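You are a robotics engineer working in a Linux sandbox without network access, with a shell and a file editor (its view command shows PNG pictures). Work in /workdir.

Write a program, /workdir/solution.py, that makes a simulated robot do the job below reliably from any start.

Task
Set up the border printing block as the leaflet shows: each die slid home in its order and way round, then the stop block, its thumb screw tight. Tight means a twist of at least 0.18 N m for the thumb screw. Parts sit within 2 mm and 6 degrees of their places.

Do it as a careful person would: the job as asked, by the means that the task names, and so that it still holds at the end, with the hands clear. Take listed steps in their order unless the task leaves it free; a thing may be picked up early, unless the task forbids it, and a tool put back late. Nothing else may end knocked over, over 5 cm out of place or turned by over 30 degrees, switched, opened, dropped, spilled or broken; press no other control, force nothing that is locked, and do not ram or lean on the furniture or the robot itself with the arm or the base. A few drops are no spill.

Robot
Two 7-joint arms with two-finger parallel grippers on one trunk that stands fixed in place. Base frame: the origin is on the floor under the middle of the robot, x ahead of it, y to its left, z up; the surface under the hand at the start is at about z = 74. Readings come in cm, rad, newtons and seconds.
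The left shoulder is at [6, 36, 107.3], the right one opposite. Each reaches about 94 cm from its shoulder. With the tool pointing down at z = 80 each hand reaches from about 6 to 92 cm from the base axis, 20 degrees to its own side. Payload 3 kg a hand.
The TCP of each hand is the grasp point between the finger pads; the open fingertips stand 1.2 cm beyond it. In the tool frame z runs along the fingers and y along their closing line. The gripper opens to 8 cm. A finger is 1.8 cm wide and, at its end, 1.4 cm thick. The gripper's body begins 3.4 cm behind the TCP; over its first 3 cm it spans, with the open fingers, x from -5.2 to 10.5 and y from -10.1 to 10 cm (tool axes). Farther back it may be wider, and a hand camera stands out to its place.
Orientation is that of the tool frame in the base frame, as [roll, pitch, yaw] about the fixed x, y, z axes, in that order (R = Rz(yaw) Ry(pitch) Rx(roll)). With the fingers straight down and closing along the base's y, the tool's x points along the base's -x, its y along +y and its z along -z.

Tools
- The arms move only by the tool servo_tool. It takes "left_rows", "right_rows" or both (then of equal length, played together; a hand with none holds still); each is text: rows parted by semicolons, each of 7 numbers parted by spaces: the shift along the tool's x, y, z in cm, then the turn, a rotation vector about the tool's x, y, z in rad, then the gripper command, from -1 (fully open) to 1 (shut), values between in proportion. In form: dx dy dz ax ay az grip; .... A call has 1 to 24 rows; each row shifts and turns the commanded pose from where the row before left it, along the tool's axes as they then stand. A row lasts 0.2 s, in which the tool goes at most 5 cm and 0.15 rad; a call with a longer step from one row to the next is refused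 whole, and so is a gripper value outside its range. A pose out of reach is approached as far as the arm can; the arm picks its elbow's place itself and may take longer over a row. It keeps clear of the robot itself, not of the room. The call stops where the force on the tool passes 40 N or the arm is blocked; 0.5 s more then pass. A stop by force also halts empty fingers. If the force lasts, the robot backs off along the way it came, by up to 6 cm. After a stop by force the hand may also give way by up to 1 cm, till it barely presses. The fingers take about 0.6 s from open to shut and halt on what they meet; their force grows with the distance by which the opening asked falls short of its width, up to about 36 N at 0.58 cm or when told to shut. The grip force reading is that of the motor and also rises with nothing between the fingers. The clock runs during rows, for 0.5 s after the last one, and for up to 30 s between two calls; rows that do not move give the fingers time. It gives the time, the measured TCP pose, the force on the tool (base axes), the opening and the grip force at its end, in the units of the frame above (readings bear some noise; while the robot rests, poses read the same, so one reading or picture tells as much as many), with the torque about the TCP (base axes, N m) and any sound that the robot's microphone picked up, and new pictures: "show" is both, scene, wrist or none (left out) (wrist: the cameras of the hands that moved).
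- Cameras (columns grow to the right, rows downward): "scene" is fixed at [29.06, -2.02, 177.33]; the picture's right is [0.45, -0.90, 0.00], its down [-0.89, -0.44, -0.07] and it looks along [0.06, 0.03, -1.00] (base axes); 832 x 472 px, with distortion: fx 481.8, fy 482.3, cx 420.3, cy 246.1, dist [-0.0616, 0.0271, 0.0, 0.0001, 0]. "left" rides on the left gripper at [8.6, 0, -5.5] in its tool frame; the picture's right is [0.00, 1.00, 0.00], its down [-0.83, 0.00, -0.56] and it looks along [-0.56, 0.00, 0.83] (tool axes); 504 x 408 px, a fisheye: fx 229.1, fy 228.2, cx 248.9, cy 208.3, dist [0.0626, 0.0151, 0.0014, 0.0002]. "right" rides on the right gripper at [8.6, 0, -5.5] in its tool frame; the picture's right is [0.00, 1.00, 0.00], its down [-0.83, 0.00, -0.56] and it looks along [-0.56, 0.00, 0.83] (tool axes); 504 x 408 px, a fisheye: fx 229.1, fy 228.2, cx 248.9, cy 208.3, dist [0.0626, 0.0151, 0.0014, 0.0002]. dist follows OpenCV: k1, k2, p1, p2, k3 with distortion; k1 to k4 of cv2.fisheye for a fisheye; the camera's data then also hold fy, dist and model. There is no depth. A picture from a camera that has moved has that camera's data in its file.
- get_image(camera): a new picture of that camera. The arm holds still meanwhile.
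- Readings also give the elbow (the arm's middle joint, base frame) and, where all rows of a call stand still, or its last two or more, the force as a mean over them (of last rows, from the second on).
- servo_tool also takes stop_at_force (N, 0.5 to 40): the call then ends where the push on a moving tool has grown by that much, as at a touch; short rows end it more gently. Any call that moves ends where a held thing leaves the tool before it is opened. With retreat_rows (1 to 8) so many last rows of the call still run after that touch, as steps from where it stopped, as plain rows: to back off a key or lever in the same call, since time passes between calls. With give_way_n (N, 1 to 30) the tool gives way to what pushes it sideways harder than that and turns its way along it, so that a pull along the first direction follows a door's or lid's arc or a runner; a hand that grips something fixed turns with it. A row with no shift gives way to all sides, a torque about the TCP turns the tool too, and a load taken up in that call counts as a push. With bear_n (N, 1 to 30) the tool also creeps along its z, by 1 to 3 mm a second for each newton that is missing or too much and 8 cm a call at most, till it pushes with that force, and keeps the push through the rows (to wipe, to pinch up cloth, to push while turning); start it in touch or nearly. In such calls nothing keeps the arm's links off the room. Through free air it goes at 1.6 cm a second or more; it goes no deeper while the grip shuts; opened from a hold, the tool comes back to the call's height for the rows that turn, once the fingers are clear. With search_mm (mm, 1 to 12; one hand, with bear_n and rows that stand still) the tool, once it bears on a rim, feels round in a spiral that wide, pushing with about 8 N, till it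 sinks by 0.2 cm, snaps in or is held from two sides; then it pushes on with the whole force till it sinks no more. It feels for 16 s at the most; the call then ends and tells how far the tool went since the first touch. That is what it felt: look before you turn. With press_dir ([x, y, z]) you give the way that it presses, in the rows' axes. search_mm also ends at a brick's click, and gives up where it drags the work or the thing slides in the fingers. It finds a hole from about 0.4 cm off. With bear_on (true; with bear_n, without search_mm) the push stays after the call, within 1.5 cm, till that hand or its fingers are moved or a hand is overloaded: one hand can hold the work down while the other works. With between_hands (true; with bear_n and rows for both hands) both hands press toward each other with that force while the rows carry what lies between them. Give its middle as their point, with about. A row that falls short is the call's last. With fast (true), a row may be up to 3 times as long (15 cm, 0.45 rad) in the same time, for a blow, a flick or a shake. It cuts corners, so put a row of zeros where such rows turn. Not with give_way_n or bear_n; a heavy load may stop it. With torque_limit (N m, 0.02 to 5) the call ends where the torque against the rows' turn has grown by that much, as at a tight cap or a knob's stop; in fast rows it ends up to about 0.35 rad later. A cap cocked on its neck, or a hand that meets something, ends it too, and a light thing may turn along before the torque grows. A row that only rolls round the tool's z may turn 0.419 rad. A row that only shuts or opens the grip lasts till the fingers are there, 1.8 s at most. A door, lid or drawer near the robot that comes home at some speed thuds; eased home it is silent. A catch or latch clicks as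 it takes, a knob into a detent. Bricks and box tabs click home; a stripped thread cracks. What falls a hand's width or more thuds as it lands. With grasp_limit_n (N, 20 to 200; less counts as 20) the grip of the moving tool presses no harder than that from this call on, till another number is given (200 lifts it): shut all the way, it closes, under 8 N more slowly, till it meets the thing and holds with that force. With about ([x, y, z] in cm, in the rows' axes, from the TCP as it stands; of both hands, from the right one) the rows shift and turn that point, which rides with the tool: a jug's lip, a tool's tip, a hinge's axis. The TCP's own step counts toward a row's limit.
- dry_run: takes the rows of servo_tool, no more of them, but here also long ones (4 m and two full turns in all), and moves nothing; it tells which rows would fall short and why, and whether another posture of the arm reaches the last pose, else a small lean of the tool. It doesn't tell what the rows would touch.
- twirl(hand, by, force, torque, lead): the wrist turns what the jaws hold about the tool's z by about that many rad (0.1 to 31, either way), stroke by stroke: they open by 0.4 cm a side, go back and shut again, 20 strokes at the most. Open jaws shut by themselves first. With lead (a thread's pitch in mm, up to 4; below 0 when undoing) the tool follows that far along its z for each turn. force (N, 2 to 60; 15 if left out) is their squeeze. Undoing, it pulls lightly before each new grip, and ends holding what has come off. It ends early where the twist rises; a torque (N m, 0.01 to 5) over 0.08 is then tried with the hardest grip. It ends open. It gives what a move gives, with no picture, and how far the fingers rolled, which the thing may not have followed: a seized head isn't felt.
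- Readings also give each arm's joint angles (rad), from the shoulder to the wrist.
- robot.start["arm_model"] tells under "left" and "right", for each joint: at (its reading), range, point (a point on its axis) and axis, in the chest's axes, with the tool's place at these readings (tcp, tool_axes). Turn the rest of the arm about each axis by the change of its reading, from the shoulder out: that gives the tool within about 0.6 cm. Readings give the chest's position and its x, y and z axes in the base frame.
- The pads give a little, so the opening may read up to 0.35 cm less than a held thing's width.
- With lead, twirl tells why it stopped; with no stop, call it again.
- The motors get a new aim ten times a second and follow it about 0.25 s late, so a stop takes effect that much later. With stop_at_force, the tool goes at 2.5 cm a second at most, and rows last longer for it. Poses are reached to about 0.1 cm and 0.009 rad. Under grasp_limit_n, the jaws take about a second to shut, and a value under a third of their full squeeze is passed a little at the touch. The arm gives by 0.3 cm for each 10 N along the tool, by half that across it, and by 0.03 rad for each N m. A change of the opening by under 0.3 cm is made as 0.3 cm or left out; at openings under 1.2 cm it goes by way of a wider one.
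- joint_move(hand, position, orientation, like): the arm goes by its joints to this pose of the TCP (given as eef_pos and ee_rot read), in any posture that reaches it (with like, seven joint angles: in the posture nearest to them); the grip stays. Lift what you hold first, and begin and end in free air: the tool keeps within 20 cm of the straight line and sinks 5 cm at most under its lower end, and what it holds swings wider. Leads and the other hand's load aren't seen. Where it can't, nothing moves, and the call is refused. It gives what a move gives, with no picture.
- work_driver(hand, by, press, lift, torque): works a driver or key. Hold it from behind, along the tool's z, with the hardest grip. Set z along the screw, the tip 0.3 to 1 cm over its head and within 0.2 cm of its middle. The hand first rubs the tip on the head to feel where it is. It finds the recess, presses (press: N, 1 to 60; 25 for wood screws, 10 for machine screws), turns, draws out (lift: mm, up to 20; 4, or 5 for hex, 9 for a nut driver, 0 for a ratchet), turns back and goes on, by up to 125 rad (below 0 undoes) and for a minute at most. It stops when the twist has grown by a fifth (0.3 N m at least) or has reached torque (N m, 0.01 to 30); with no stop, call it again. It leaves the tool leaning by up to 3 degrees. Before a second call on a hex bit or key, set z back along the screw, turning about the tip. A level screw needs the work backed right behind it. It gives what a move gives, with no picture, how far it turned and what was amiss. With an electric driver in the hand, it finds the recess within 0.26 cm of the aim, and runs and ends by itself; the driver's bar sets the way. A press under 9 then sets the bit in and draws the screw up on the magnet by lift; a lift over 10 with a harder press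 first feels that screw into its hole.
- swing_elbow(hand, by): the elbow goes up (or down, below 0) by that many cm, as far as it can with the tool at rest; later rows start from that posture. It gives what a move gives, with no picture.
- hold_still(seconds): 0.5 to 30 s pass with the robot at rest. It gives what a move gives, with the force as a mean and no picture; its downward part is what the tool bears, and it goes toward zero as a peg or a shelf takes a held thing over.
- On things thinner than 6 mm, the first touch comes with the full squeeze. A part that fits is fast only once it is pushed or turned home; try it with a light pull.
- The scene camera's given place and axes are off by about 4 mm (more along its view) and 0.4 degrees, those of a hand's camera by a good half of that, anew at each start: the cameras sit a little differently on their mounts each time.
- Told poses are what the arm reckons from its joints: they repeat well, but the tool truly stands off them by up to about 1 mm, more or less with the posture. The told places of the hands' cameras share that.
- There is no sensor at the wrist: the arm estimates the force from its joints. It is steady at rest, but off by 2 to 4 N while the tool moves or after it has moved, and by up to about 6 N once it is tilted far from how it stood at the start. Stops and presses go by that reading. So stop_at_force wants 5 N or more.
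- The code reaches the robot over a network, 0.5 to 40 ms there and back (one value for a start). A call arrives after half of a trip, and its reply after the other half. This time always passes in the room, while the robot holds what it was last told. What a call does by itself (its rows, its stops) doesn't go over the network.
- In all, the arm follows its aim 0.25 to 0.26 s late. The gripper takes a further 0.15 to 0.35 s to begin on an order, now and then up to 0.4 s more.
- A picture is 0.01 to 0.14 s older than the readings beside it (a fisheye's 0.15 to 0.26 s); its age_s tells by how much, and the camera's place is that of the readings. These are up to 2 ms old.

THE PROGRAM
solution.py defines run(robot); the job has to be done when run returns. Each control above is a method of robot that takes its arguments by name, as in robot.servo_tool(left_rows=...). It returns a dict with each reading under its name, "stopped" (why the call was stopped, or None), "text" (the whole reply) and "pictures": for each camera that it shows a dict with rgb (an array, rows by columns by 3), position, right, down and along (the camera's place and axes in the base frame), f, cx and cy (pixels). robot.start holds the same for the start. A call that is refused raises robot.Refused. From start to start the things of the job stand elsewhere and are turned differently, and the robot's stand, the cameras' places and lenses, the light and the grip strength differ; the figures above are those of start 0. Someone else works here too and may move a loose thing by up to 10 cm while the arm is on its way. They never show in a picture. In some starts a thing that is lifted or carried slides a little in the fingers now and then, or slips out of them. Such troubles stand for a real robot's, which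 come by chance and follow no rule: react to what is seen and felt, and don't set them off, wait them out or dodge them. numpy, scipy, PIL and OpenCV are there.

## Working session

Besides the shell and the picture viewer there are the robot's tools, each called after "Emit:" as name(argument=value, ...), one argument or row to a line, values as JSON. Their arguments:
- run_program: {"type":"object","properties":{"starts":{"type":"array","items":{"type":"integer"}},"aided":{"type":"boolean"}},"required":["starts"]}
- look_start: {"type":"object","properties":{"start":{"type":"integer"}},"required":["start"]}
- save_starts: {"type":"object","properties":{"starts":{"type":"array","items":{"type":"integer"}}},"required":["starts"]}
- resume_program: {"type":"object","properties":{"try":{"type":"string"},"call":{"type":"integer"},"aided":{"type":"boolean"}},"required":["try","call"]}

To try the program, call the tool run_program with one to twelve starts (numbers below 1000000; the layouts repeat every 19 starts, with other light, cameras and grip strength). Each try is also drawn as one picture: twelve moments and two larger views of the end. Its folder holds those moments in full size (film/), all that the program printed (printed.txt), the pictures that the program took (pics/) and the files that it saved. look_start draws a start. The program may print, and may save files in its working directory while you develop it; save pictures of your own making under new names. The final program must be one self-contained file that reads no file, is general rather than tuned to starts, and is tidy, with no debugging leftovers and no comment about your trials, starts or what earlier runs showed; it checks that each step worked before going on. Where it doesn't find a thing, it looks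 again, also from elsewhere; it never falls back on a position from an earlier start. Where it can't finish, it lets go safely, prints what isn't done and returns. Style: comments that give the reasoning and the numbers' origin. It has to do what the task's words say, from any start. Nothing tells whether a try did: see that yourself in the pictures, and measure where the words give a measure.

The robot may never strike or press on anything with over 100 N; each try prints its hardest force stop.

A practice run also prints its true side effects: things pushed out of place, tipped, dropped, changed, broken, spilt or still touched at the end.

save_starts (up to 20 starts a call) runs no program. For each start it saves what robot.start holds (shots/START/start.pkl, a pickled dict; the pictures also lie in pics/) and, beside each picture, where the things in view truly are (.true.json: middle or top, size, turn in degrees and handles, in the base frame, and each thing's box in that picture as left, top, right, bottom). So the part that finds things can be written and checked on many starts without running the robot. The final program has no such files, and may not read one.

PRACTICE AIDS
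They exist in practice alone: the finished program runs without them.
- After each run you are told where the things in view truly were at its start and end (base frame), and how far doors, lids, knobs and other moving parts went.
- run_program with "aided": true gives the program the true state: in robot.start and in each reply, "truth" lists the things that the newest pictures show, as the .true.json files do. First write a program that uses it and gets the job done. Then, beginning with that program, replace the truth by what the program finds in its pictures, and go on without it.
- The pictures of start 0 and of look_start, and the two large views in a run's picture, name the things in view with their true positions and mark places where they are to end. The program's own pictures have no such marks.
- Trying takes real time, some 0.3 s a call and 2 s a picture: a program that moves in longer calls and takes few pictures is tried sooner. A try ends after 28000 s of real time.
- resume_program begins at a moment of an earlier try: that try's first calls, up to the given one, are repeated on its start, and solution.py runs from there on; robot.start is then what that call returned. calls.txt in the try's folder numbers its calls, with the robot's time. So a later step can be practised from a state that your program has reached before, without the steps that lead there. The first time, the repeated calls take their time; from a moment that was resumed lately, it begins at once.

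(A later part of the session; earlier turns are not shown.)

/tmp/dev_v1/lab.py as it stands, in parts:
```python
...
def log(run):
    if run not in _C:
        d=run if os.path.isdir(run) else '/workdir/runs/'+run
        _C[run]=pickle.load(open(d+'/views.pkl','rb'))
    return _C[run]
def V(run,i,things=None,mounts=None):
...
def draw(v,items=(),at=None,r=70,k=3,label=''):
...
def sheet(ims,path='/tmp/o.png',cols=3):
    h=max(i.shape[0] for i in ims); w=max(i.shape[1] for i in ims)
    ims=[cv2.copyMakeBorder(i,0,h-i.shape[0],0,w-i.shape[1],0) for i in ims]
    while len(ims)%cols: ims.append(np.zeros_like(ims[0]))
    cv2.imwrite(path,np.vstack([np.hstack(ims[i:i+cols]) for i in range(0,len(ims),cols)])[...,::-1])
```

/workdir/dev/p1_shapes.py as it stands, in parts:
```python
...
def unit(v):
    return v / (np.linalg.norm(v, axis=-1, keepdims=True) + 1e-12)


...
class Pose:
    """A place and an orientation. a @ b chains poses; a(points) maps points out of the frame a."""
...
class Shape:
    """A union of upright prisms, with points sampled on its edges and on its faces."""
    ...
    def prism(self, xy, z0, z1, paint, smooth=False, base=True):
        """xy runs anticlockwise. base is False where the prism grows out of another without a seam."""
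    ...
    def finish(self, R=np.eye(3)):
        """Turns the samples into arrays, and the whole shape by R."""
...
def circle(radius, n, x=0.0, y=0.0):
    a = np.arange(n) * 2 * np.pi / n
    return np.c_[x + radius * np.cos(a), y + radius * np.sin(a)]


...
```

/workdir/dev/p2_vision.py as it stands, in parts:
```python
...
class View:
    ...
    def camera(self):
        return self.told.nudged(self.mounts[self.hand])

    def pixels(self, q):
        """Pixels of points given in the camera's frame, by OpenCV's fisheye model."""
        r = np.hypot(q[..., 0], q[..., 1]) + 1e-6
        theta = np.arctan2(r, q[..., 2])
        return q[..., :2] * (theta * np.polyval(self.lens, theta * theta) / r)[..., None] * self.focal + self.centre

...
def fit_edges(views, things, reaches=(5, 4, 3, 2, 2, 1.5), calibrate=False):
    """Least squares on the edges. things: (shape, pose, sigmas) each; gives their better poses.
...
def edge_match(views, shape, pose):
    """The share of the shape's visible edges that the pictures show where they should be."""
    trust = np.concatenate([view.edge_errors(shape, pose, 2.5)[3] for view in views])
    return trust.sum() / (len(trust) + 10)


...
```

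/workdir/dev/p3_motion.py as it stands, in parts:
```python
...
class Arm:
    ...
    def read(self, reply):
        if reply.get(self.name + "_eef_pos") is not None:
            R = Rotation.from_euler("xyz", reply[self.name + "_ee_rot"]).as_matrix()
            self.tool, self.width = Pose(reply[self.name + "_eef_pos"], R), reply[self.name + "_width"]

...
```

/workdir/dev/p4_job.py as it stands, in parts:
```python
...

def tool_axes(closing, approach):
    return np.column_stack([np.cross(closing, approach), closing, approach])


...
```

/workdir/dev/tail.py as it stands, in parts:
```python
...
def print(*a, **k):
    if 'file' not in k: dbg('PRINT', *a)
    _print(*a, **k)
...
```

```bash
cd /workdir/runs; ls; for r in 011_start3 011_start21; do echo == $r; tail -n 32 $r/dev.txt | cut -c1-210; done
```

```text
002_start1
003_start0
004_start0
005_start0
006_start19
006_start20
006_start21
006_start22
006_start23
006_start24
006_start25
006_start26
006_start27
006_start28
007_start29
007_start30
007_start31
007_start32
007_start33
007_start34
007_start35
007_start36
007_start37
008_start0
008_start3
009_start0
009_start3
010_start0
010_start3
011_start0
011_start13
011_start21
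011_start3
011_start5
011_start8
012_start13
== 011_start3
[344 556] plan screw left direct True cost 0.4 open 2.9 tool [59.55, 6.02, 76.34] [78.3, -0.0, 180.0] (0.1s)
[348 561] track v75 True screw [59.12, 5.24, 76.1] [94.6, -90.0, -15.5] ERR [-0.08, 0.04, -0.0] yaw 169.0 tilt 90 0.87 (0.6s)
[349 561] plan screw left direct True cost 0.0 open 2.9 tool [59.29, 6.12, 76.35] [79.2, 0.0, 180.0] (0.0s)
[352 565] track v76 True screw [59.13, 5.23, 76.09] [82.3, -90.0, -4.0] ERR [-0.07, 0.03, -0.01] yaw 169.0 tilt 90 0.93 (0.9s)
[353 565] plan screw left direct True cost 0.0 open 2.9 tool [59.31, 6.12, 76.34] [78.2, 0.0, 180.0] (0.0s)
[356 573] grip screw 0.42 (0.0s)
[362 584] check_grasp v77 [-0.04, -0.02, -0.24] [-157.0, 87.1, 21.0] m 0.94 e 0.52 screw ERR [0.03, 0.96, -0.23] yaw 107.0 tilt 45 (0.4s)
[364 587] check_grasp v78 [0.06, -0.04, -0.31] [-168.4, 85.8, 11.6] m 0.70 e 0.32 screw ERR [-0.0, 1.07, -0.24] yaw 107.0 tilt 45 (0.8s)
[367 598] grip screw 2.75 (0.0s)
[369 606] STOPPED servo_tool stopped in row 10 (left hand): the force on the tool passed its limit at 50 N (the reading [[-3.2, 0.3, -0.8], 0.31, [-0.5, -0.3, 0.0], 2.72]
[369 606] PRINT Trying again: the left arm was stopped: stopped in row 10 (left hand): the force on the tool passed its limit at 50 N (the readings are from after the stop) (hand on the other arm); the commande
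[373 616] STOPPED servo_tool stopped in row 3 (left hand): the force on the tool passed its limit at 53 N (the readings [[-0.5, -1.1, -2.2], 0.0, [-1.0, 1.7, -1.3], 2.18]
[373 616] PRINT ion.py", line 1787, in g
    t = time.process_time(); r = f(self, *a, **k)
                                 ~^^^^^^^^^^^^^^^
  File "solution.py", line 1502, in put_down
    self.visit(arm, tool.moved(EZ * 6))
    ~~~~~~~~~~^^^^^^^^^^^^^^^^^^^^^^^^^
  File "solution.py", line 1050, in visit
    self.park(self.other(arm))
    ~~~~~~~~~^^^^^^^^^^^^^^^^^
  File "solution.py", line 1046, in park
    self.travel(arm, arm.park)
    ~~~~~~~~~~~^^^^^^^^^^^^^^^
  File "solution.py", line 1034, in travel
    return self.move(arm, *route)
           ~~~~~~~~~^^^^^^^^^^^^^
  File "solution.py", line 971, in move
    raise Mishap(f"the {arm.name} arm was stopped: {stopped}")
<run_path>.Mishap: the left arm was stopped: stopped in row 3 (left hand): the force on the tool passed its limit at 53 N (the readings are from after the stop) (hand on the other arm); the commanded pose is no

[373 616] PRINT clock 616.4 calls 373 views 79
== 011_start21
[343 579] check_grasp v72 [-0.11, 0.01, 0.82] [179.9, 1.6, 180.0] m 0.47 e 0.33 stop ERR [-0.05, -0.1, 0.04] yaw -91.0 tilt 1 (0.5s)
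[343 579] track_holder v72 holder [64.26, 6.85, 74.81] [-91.2, -0.0, -0.0] ERR [0.06, -0.02, -0.0] yaw -91.0 tilt 0 c 0.49 e 0.35 (0.2s)
[345 582] check_grasp v73 [-0.02, 0.01, 0.79] [179.9, 1.3, 179.9] m 0.42 e 0.35 stop ERR [-0.0, 0.05, 0.02] yaw -91.0 tilt 1 (0.5s)
[345 582] track_holder v73 holder [64.25, 6.87, 74.8] [-91.3, -0.0, -0.0] ERR [0.05, -0.01, -0.01] yaw -91.0 tilt 0 c 0.70 e 0.33 (0.2s)
[355 599] track_holder v74 holder [64.21, 6.83, 74.81] [-91.2, -0.1, 0.0] ERR [0.01, -0.05, -0.0] yaw -91.0 tilt 0 c 0.63 e 0.41 (0.6s)
[355 599] track v74 True stop [64.04, -1.5, 76.92] [-91.6, -0.1, -0.0] ERR [-0.06, -0.1, 0.04] yaw -91.0 tilt 0 0.92 (0.8s)
[355 599] inspect stop [-0.01, -0.01, -0.04] 0.5 (0.9s)
[356 599] plan screw left direct True cost 0.0 open 2.9 tool [58.8, 36.0, 76.37] [-131.1, 0.0, -180.0] (0.0s)
[360 604] track_holder v75 holder [64.18, 6.7, 74.8] [-91.3, -0.0, -0.0] ERR [-0.02, -0.17, -0.01] yaw -91.0 tilt 0 c 0.62 e 0.40 (0.5s)
[360 604] track v75 True screw [59.15, 36.96, 76.1] [-124.2, -90.0, -7.4] ERR [-0.05, -0.04, -0.0] yaw 138.0 tilt 90 0.77 (0.8s)
[361 604] plan screw left direct True cost 0.0 open 2.9 tool [58.55, 36.28, 76.35] [-131.6, 0.0, 180.0] (0.0s)
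[364 608] PRINT Trying again: the holder is not where it was
[367 614] recover  (0.0s)
[368 614] plan screw left direct True cost 0.0 open 2.9 tool [58.55, 36.28, 76.35] [-131.6, 0.0, 180.0] (0.0s)
[372 617] track_holder v77 holder [64.27, 6.66, 74.8] [-90.7, -0.0, -0.0] ERR [0.07, -0.21, -0.01] yaw -91.0 tilt 0 c 0.63 e 0.42 (0.7s)
[372 617] track v77 True screw [59.13, 36.96, 76.09] [-119.4, -90.0, -13.3] ERR [-0.07, -0.04, -0.01] yaw 138.0 tilt 90 0.74 (1.0s)
[373 617] plan screw left direct True cost 0.0 open 2.9 tool [58.52, 36.29, 76.34] [-132.7, 0.0, 180.0] (0.0s)
[376 621] PRINT Trying again: the holder is not where it was
[379 627] recover  (0.0s)
[380 627] plan screw left direct True cost 0.0 open 2.9 tool [58.52, 36.29, 76.34] [-132.7, 0.0, 180.0] (0.0s)
[384 630] track_holder v79 holder [64.24, 6.65, 74.8] [-90.9, -0.0, -0.0] ERR [0.04, -0.22, -0.01] yaw -91.0 tilt 0 c 0.66 e 0.41 (0.7s)
[384 630] track v79 True screw [59.14, 36.95, 76.09] [-131.0, -90.0, -1.5] ERR [-0.06, -0.05, -0.01] yaw 138.0 tilt 90 0.76 (1.0s)
[385 630] plan screw left direct True cost 0.0 open 2.9 tool [58.53, 36.29, 76.34] [-132.6, 0.0, -180.0] (0.0s)
[388 634] PRINT Trying again: the holder is not where it was
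[391 640] recover  (0.0s)
[392 640] plan screw left direct True cost 0.0 open 2.9 tool [58.53, 36.29, 76.34] [-132.6, 0.0, -180.0] (0.0s)
[396 643] track_holder v81 holder [64.29, 6.68, 74.8] [-90.8, -0.0, -0.0] ERR [0.09, -0.2, -0.01] yaw -91.0 tilt 0 c 0.65 e 0.40 (0.6s)
[396 643] track v81 True screw [59.15, 36.97, 76.1] [-134.8, -90.0, 2.3] ERR [-0.05, -0.03, -0.0] yaw 138.0 tilt 90 0.75 (0.8s)
[397 643] plan screw left direct True cost 0.0 open 2.9 tool [58.54, 36.31, 76.35] [-132.4, 0.0, -180.0] (0.0s)
[400 647] PRINT Trying again: the holder is not where it was
[403 652] recover  (0.0s)
[403 652] PRINT clock 652.5 calls 403 views 83
```

```bash
cd /workdir/runs; echo; grep -n "PRINT\|STOPPED" 011_start3/dev.txt | cut -c1-170 | head -20; echo; grep -n "PRINT\|STOPPED" 011_start21/dev.txt | cut -c1-170 | head -8; echo; tail -n 22 011_start5/dev.txt | cut -c1-190; echo; grep -A22 "grip screw 0" 011_start13/dev.txt | cut -c1-200
```

```text
9:[44 72] PRINT The leaflet shows: lotus, fish, elephant, leaf, sun
26:[63 128] STOPPED servo_tool stopped in row 7 (right hand): the held thing left the tool; the commanded pose is now the [[1.0, -0.7, -0.3], 8.0, [1.0, -1.4, 1.1], 0.0]
27:[63 128] PRINT Trying again: the lotus slipped out
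80:[158 284] STOPPED servo_tool stopped in row 10 (right hand): the force on the tool changed by as much as was asked; the [[1.1, 0.3, -1.1], 8.0, [0.7, 1.5, 2.3], 2.72]
81:[158 284] PRINT Trying again: the elephant does not go down into the bay
188:[369 606] STOPPED servo_tool stopped in row 10 (left hand): the force on the tool passed its limit at 50 N (the reading [[-3.2, 0.3, -0.8], 0.31, [-0.5, -0.3, 0.0], 2
189:[369 606] PRINT Trying again: the left arm was stopped: stopped in row 10 (left hand): the force on the tool passed its limit at 50 N (the readings are from after the
190:[373 616] STOPPED servo_tool stopped in row 3 (left hand): the force on the tool passed its limit at 53 N (the readings [[-0.5, -1.1, -2.2], 0.0, [-1.0, 1.7, -1.3], 2
191:[373 616] PRINT ion.py", line 1787, in g
210:[373 616] PRINT clock 616.4 calls 373 views 79

12:[58 89] PRINT The leaflet shows: lotus, fish, elephant, leaf, sun
142:[318 542] PRINT Trying again: the stop sits badly in the fingers
163:[364 608] PRINT Trying again: the holder is not where it was
169:[376 621] PRINT Trying again: the holder is not where it was
175:[388 634] PRINT Trying again: the holder is not where it was
181:[400 647] PRINT Trying again: the holder is not where it was
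183:[403 652] PRINT clock 652.5 calls 403 views 83

[266 465] track_holder v56 holder [49.48, 11.92, 74.81] [-89.7, -0.0, -0.0] ERR [-0.02, -0.06, -0.0] yaw -90.0 tilt 0 c 0.87 e 0.46 (0.5s)
[266 465] spot v56 sun [54.9, 17.23, 76.39] [-150.1, 90.0, 116.1] ERR [0.01, -0.02, -0.01] yaw 94.0 tilt 90 0.60 (4.5s)
[266 465] track v56 False sun [54.9, 17.23, 76.39] [-150.1, 90.0, 116.1] ERR [0.01, -0.02, -0.01] yaw 94.0 tilt 90 0.60 (5.4s)
[266 465] plan None (0.2s)
[270 473] track_holder v57 holder [49.51, 11.9, 74.81] [-89.7, -0.0, -0.0] ERR [0.01, -0.08, 0.0] yaw -90.0 tilt 0 c 0.87 e 0.37 (0.5s)
[270 473] track v57 True sun [54.94, 17.14, 76.38] [-28.9, 90.0, -122.6] ERR [0.05, -0.11, -0.02] yaw 94.0 tilt 90 1.00 (0.9s)
[270 473] plan None (0.1s)
[270 473] PRINT Trying again: no hand gets at the sun
[272 476] recover  (0.0s)
[272 476] plan None (0.2s)
[276 478] track_holder v58 holder [49.51, 11.93, 74.81] [-89.7, -0.0, -0.0] ERR [0.01, -0.04, 0.0] yaw -90.0 tilt 0 c 0.87 e 0.40 (0.8s)
[276 478] track v58 True sun [54.93, 17.2, 76.39] [-171.4, -90.0, 85.9] ERR [0.02, -0.05, -0.01] yaw 94.0 tilt 90 0.99 (1.2s)
[276 478] plan None (0.2s)
[276 478] PRINT Trying again: no hand gets at the sun
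[278 482] recover  (0.0s)
[278 482] plan None (0.1s)
[282 484] track_holder v59 holder [49.49, 11.94, 74.81] [-89.7, -0.0, -0.0] ERR [-0.01, -0.04, -0.0] yaw -90.0 tilt 0 c 0.87 e 0.37 (0.5s)
[282 484] track v59 True sun [54.92, 17.19, 76.38] [-6.5, 90.0, -100.8] ERR [0.02, -0.05, -0.02] yaw 94.0 tilt 90 0.99 (0.9s)
[282 484] plan None (0.2s)
[282 484] PRINT Trying again: no hand gets at the sun
[284 487] recover  (0.0s)
[284 487] PRINT clock 486.9 calls 284 views 60

[305 524] grip screw 0.48 (0.0s)
[312 539] check_grasp v66 [0.14, -0.04, 1.03] [-1.1, -1.6, -0.4] m 0.59 e 0.35 screw ERR [0.05, 0.03, -0.08] yaw -2.0 tilt 90 (0.3s)
[314 541] check_grasp v67 [0.21, -0.08, 1.12] [-2.5, -3.1, -0.3] m 0.95 e 0.39 screw ERR [0.02, -0.06, -0.15] yaw -2.0 tilt 90 (0.5s)
[317 548] grip screw 2.48 (0.0s)
[321 558] hand_over  (1.1s)
[322 558] check_grasp v68 [-0.5, -0.01, 2.19] [179.1, 1.9, 179.6] m 0.97 e 0.41 screw ERR [-0.05, 0.06, 0.05] yaw -2.0 tilt 90 (0.4s)
[325 563] check_grasp v69 [-0.7, 0.05, 2.28] [178.2, 5.4, -178.8] m 0.69 e 0.25 screw ERR [-0.09, 0.25, -0.18] yaw 73.0 tilt 1 (0.4s)
[325 563] track_holder v69 holder [64.76, 6.36, 74.81] [-89.9, 0.1, 0.0] ERR [-0.04, -0.02, -0.0] yaw -90.0 tilt 0 c 0.77 e 0.33 (0.2s)
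[328 565] check_grasp v70 [-0.81, 0.06, 2.35] [177.7, 6.4, -178.9] m 0.76 e 0.28 screw ERR [-0.08, 0.34, -0.37] yaw 73.0 tilt 2 (0.4s)
[328 565] track_holder v70 holder [64.77, 6.29, 74.81] [-89.8, -0.0, 0.0] ERR [-0.03, -0.09, -0.0] yaw -90.0 tilt 0 c 0.89 e 0.31 (0.2s)
[331 568] check_grasp v71 [-0.85, 0.09, 2.38] [177.3, 6.5, -178.9] m 0.77 e 0.27 screw ERR [-0.01, 0.4, -0.32] yaw 72.0 tilt 3 (0.4s)
[331 568] track_holder v71 holder [64.77, 6.32, 74.81] [-89.9, 0.0, -0.0] ERR [-0.03, -0.06, -0.0] yaw -90.0 tilt 0 c 0.86 e 0.34 (0.2s)
[333 570] check_grasp v72 [-0.87, 0.08, 2.38] [177.1, 6.5, -178.8] m 0.87 e 0.29 screw ERR [-0.04, 0.38, -0.34] yaw 72.0 tilt 4 (0.4s)
[333 570] track_holder v72 holder [64.78, 6.29, 74.81] [-89.8, -0.0, -0.0] ERR [-0.02, -0.09, -0.0] yaw -90.0 tilt 0 c 0.79 e 0.27 (0.2s)
[336 577] STOPPED servo_tool stopped in row 9 (right hand): the force on the tool changed by as much as was asked; the  [[-1.8, -0.8, 1.4], 2.48, [1.3, 0.0, -0.3], 2.48]
[337 593] STOPPED servo_tool stopped in row 3 (right hand): it sank and bears again, or is held from two sides; the com [[-2.4, -0.5, 2.0], 2.48, [0.2, -1.2, 0.1], 2.48]
[337 593] servo_tool right_eef_pos: [64.93, -4.21, 80.49] | right_ee_rot: [-3.117, -0.122, -1.555] | right_ft_force: [0.2, -1.2, 0.1] | right_mean force: [-0.15, -0.13, 7.12] | right_torque: [0.16, 0.
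[340 598] insert_screw screw [64.94, -3.63, 77.54] [94.0, 0.5, 0.2] ERR [-0.16, 7.17, 1.14] yaw -71.0 tilt 180 (3.0s)
[345 606] track_holder v73 holder [64.75, 6.33, 74.81] [-90.1, -0.1, -0.0] ERR [-0.05, -0.05, -0.0] yaw -90.0 tilt 0 c 0.88 e 0.37 (0.6s)
[348 614] hold_holder  (0.7s)
[350 616] track_holder v74 holder [64.77, 6.27, 74.81] [-90.0, -0.0, -0.0] ERR [-0.03, -0.11, 0.0] yaw -90.0 tilt 0 c 0.74 e 0.28 (0.7s)
[350 616] spot v74 screw [65.12, -10.76, 73.65] [71.7, -0.7, 0.1] ERR [0.02, 0.04, -2.75] yaw -71.0 tilt 180 1.10 (0.6s)
[350 616] track v74 False screw [65.12, -10.76, 73.65] [71.7, -0.7, 0.1] ERR [0.02, 0.04, -2.75] yaw -71.0 tilt 180 1.10 (1.4s)
--
[371 655] grip screw 0.48 (0.0s)
[377 668] check_grasp v77 [0.08, -0.02, 1.12] [0.3, -0.7, 1.3] m 0.60 e 0.36 screw ERR [0.0, 0.05, -0.03] yaw -2.0 tilt 90 (0.5s)
[379 671] check_grasp v78 [0.2, -0.05, 1.24] [0.2, -4.3, -0.0] m 0.96 e 0.40 screw ERR [-0.02, -0.06, -0.15] yaw -2.0 tilt 90 (0.7s)
[382 678] grip screw 2.48 (0.0s)
[386 688] hand_over  (1.5s)
[387 688] check_grasp v79 [-0.15, 0.01, 2.13] [-179.9, 3.1, -179.9] m 0.90 e 0.35 screw ERR [-0.01, 0.09, 0.08] yaw -2.0 tilt 90 (0.5s)
[390 693] check_grasp v80 [-0.3, 0.05, 2.21] [180.0, 7.1, 180.0] m 0.76 e 0.31 screw ERR [-0.02, 0.15, -0.13] yaw 76.0 tilt 2 (0.4s)
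[390 693] track_holder v80 holder [64.77, 6.36, 74.81] [-89.9, 0.1, -0.0] ERR [-0.03, -0.02, 0.0] yaw -90.0 tilt 0 c 0.73 e 0.32 (0.2s)
[392 696] check_grasp v81 [-0.24, 0.05, 2.17] [179.4, 5.9, -179.9] m 0.84 e 0.26 screw ERR [-0.02, 0.15, -0.08] yaw 77.0 tilt 2 (0.5s)
[392 696] track_holder v81 holder [64.74, 6.37, 74.81] [-90.0, 0.0, -0.0] ERR [-0.06, -0.0, -0.0] yaw -90.0 tilt 0 c 0.75 e 0.27 (0.3s)
[398 711] insert_screw screw [64.8, -3.42, 77.57] [90.7, -0.3, -0.1] ERR [-0.1, 0.08, -0.13] yaw 77.0 tilt 0 (2.2s)
[403 717] track_holder v82 holder [64.82, 6.28, 74.81] [-90.2, -0.1, 0.0] ERR [0.02, 0.0, -0.0] yaw -90.0 tilt 0 c 0.87 e 0.38 (0.6s)
[406 725] hold_holder  (0.7s)
[408 727] track_holder v83 holder [64.9, 6.29, 74.81] [-90.2, 0.0, -0.0] ERR [0.0, 0.02, 0.0] yaw -90.0 tilt 0 c 0.73 e 0.26 (0.7s)
[408 727] track v83 True screw [64.88, -3.46, 77.59] [-90.2, 0.9, -0.1] ERR [-0.02, 0.04, -0.11] yaw 77.0 tilt 0 0.85 (0.8s)
[411 735] PRINT height (array([0.00472988, 0.01339629, 0.50877065]), np.float64(0.8861665729022145))
[412 786] twirl right_eef_pos: [64.85, -3.54, 79.53] | right_ee_rot: [-3.133, -0.002, -1.518] | right_ft_force: [-0.4, 0.3, -0.6] | right_mean force: [-0.47, 0.26, -0.66] | right_torque: [-0.06, -0.05
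[412 786] PRINT  [64.85 -3.54 79.53]
[413 836] twirl right_eef_pos: [64.87, -3.49, 79.27] | right_ee_rot: [-3.124, 0.007, -1.461] | right_ft_force: [0.0, 0.7, -1.8] | right_mean force: [-0.01, 0.61, -1.73] | right_torque: [-0.07, -0.03, 
[413 836] PRINT  [64.87 -3.49 79.27]
[414 888] twirl right_eef_pos: [64.86, -3.49, 79.04] | right_ee_rot: [-3.121, 0.009, -1.398] | right_ft_force: [0.7, -0.9, -0.3] | right_mean force: [0.69, -0.82, -0.23] | right_torque: [0.15, 0.17, -
[414 888] PRINT  [64.86 -3.49 79.04]
[415 901] STOPPED twirl the twist at the wrist rose to the torque asked for [[-3.1, 0.6, 1.9], 5.6, [0.4, -0.7, -0.8], 3.92]
```

```bash
cd /workdir; cat > /tmp/a.py <<'E'
exec(open('/workdir/dev/lab.py').read())
ims=[]
for run,i in (('011_start13',78),('011_start13',79),('011_start13',81),('011_start3',76),('011_start3',77),('011_start3',78)):
    v=V(run,i); t=v.e['truth']['screw']; print(t)
    p=v.things['screw']
    ims.append(draw(v,[],at=p(SHAPES['screw'].middle),r=55,k=4,label='%s %d'%(run,i)))
sheet(ims)
E
python /tmp/a.py | cut -c1-300
```

```text
{'name': 'thumb screw', 'centre': [54.9, 4.0, 87.7], 'size': [2.6, 2.6, 3.2], 'yaw': -2.0, 'tilt': 90, 'foot_top_z': [86.2, 89.3]}
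{'name': 'thumb screw', 'centre': [54.9, 4.0, 87.7], 'size': [2.6, 2.6, 3.2], 'yaw': -2.0, 'tilt': 90, 'foot_top_z': [86.1, 89.3]}
{'name': 'thumb screw', 'centre': [64.8, -3.7, 80.3], 'size': [2.6, 2.6, 3.2], 'yaw': 77.0, 'tilt': 2, 'foot_top_z': [78.7, 82.0]}
{'name': 'thumb screw', 'centre': [59.2, 5.2, 76.1], 'size': [2.6, 2.6, 3.2], 'yaw': 169.0, 'tilt': 90, 'foot_top_z': [74.6, 77.6]}
{'name': 'thumb screw', 'centre': [39.4, -2.9, 81.8], 'size': [2.6, 2.6, 3.2], 'yaw': 107.0, 'tilt': 45, 'foot_top_z': [79.6, 84.0]}
{'name': 'thumb screw', 'centre': [39.4, -2.9, 81.8], 'size': [2.6, 2.6, 3.2], 'yaw': 107.0, 'tilt': 45, 'foot_top_z': [79.6, 84.0]}
```

View /tmp/o.png

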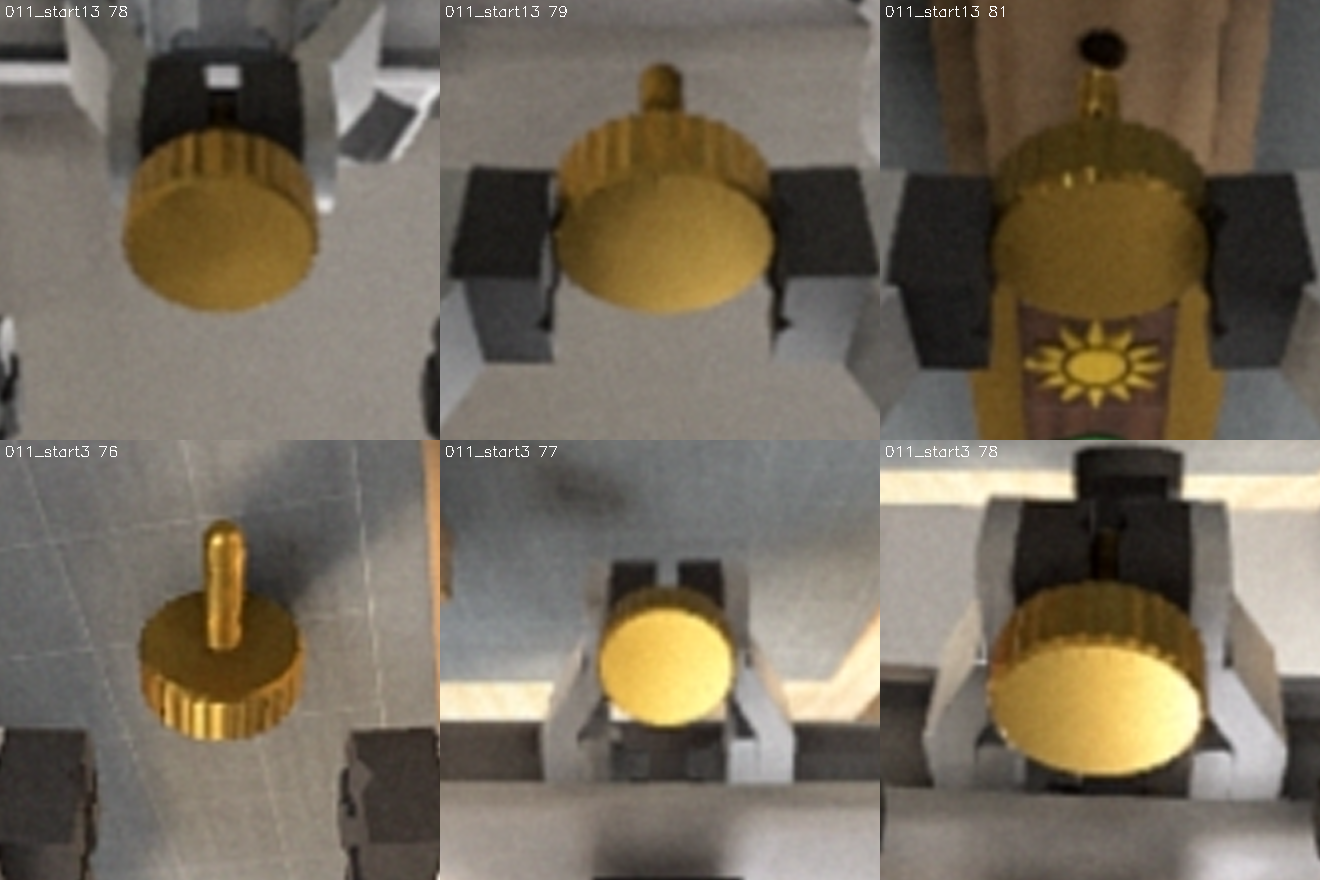

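```bash
cd /workdir; cat > /tmp/a.py <<'E'
exec(open('/workdir/dev/lab.py').read())
cases=[]
for run in ('011_start0','011_start3','011_start13','011_start8','011_start21'):
    L=log(run)
    for i,e in enumerate(L):
        t=e['truth'].get('screw')
        if t and 'screw' in e['things']:
            p=Pose(*e['things']['screw'])
            d=np.linalg.norm(e['told'][0]-t['centre'])
            if d<19 and np.linalg.norm(p.p-t['centre'])<1.2:
                v=V(run,i)
                u=v.pixels(v.camera.inv()(np.array([t['centre']])))[0]
                if 40<u[0]<460 and 30<u[1]<380 and ('track' in e['by'] or 'hand_over' in e['by'] or 'check_grasp' in e['by'] or 'approach' in e['by'] or 'tighten' in e['by']):
                    cases.append((run,i,v,p,np.array(t['centre']),d,e['by']))
print(len(cases))
def shape(r,top,neck,tip,sh=0.54):
    s = Shape(0.22)
    s.prism(circle(r, 28), neck, top, BRASS, smooth=True)
    s.prism(circle(sh / 2, 8), tip, neck, BRASS, smooth=True)
    s.finish().middle = EZ * (neck + top) / 2
    return s
res={}
for r in (1.3,1.26,1.22):
    s=shape(r,1.58,0.62,-1.57); SHAPES['screw']=s
    for run,i,v,p,c,d,by in cases:
        q=Pose(c,p.R)
        f=fit_edges([v],[(s,q,(1,1,1,0.1,0.1,0.1))],reaches=(3,3,2,2,2,1.5,1.5))[0]
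        ray=unit(c-v.camera.p)
        res.setdefault((run,i,by,round(d,1)),[]).append('%5.2f/%.2f'%((f.p-c)@ray,edge_match([v],s,f)))
for k,x in res.items(): print(k[0][4:],k[1],k[2][:22],k[3],*x)
E
python /tmp/a.py | cut -c1-200
```

```text
54
start0 22 check_grasp<g 18.8  0.33/0.37 -0.07/0.38 -0.46/0.37
start0 40 check_grasp<g 18.9  0.26/0.32 -0.07/0.32 -0.43/0.32
start0 43 approach<fit_die 18.3  0.05/0.28 -0.22/0.29 -0.29/0.27
start0 69 look_at<approach 18.2  0.20/0.27 -0.08/0.28 -0.26/0.28
start0 70 approach<fit_screw 14.1  0.13/0.32 -0.19/0.31 -0.53/0.30
start0 71 look_at<approach 18.3  0.51/0.29  0.15/0.29 -0.18/0.29
start0 72 approach<fit_screw 14.1  0.37/0.28  0.15/0.29 -0.11/0.29
start0 73 hand_over<g 18.5  0.42/0.50 -0.01/0.51 -0.48/0.52
start0 74 hand_over<g 12.6 -0.02/0.48 -0.24/0.47 -0.46/0.48
start0 75 check_grasp<g 11.5  0.09/0.50 -0.09/0.50 -0.34/0.50
start0 76 check_grasp<g 11.4  0.20/0.33  0.07/0.33 -0.13/0.33
start0 77 check_grasp<g 11.4 -0.39/0.32 -0.18/0.32 -0.34/0.32
start0 79 tighten<fit_screw 13.0 -0.05/0.27 -0.39/0.27 -0.74/0.26
start0 82 tighten<fit_screw 12.7 -0.12/0.28 -0.46/0.28 -0.76/0.28
start3 75 look_at<approach 18.2 -0.06/0.44 -0.37/0.45 -0.66/0.45
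start3 76 approach<fit_screw 13.9  0.26/0.43 -0.05/0.42 -0.30/0.41
start3 77 hand_over<g 18.7  0.52/0.44  0.06/0.46 -0.41/0.46
start3 78 hand_over<g 12.3 -0.07/0.42 -0.28/0.43 -0.53/0.43
start13 64 look_at<approach 17.4  0.18/0.50 -0.31/0.50 -0.79/0.49
start13 65 approach<fit_screw 13.9  0.12/0.38 -0.19/0.38 -0.52/0.39
start13 66 hand_over<g 18.8  0.03/0.34 -0.43/0.34 -0.90/0.34
start13 67 hand_over<g 13.4 -0.16/0.40 -0.45/0.39 -0.73/0.37
start13 68 check_grasp<g 11.7  0.10/0.41 -0.16/0.42 -0.42/0.42
start13 69 check_grasp<g 11.7  0.14/0.25  0.00/0.26 -0.23/0.26
start13 70 check_grasp<g 11.7  0.26/0.27  0.13/0.28 -0.15/0.28
start13 71 check_grasp<g 11.7  0.47/0.27  0.26/0.28  0.04/0.29
start13 72 check_grasp<g 11.7  0.29/0.27  0.19/0.29 -0.09/0.30
start13 76 approach<fit_screw 13.9  0.05/0.38 -0.30/0.39 -0.65/0.38
start13 77 hand_over<g 18.5  0.02/0.36 -0.49/0.35 -0.97/0.36
start13 78 hand_over<g 13.0 -0.16/0.40 -0.42/0.40 -0.67/0.38
start13 79 check_grasp<g 11.4  0.09/0.35 -0.15/0.35 -0.46/0.36
start13 80 check_grasp<g 11.5  0.09/0.28 -0.15/0.30 -0.31/0.28
start13 81 check_grasp<g 11.5  0.15/0.26 -0.04/0.25 -0.27/0.26
start13 83 tighten<fit_screw 12.9  0.16/0.27 -0.14/0.27 -0.53/0.26
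start8 22 check_grasp<g 15.8 -0.11/0.32 -0.36/0.33 -0.53/0.33
start8 32 check_grasp<g 15.5 -0.02/0.32 -0.23/0.33 -0.43/0.33
start8 41 check_grasp<g 15.4 -0.09/0.35 -0.31/0.35 -0.47/0.34
start8 73 look_at<approach 18.2  0.27/0.31  0.04/0.30 -0.19/0.30
start8 74 approach<fit_screw 14.0  0.20/0.33 -0.13/0.32 -0.48/0.31
start8 75 hand_over<g 18.4  0.37/0.49 -0.01/0.51 -0.48/0.51
start8 76 hand_over<g 12.0  0.01/0.49 -0.25/0.49 -0.46/0.49
start8 77 check_grasp<g 11.0  0.11/0.48 -0.04/0.49 -0.27/0.50
start8 78 check_grasp<g 11.0  0.22/0.25  0.05/0.24 -0.06/0.25
start8 79 check_grasp<g 11.0  0.27/0.26  0.07/0.26 -0.01/0.26
start8 80 check_grasp<g 11.0  0.15/0.27  0.10/0.27 -0.02/0.28
start8 82 tighten<fit_screw 12.7 -0.01/0.24 -0.35/0.23 -0.53/0.23
start21 75 look_at<approach 18.2  0.26/0.32 -0.17/0.32 -0.36/0.31
start21 76 approach<fit_screw 13.9  0.21/0.35 -0.11/0.35 -0.43/0.35
start21 77 look_at<approach 18.2  0.34/0.32  0.10/0.31 -0.09/0.29
start21 78 approach<fit_screw 13.9  0.20/0.36 -0.13/0.36 -0.47/0.36
start21 79 look_at<approach 18.2  0.29/0.33  0.03/0.33 -0.19/0.32
start21 80 approach<fit_screw 13.8  0.16/0.37 -0.14/0.37 -0.47/0.36
start21 81 look_at<approach 18.2  0.19/0.33 -0.04/0.32 -0.23/0.31
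start21 82 approach<fit_screw 13.8  0.15/0.34 -0.14/0.34 -0.44/0.35
```

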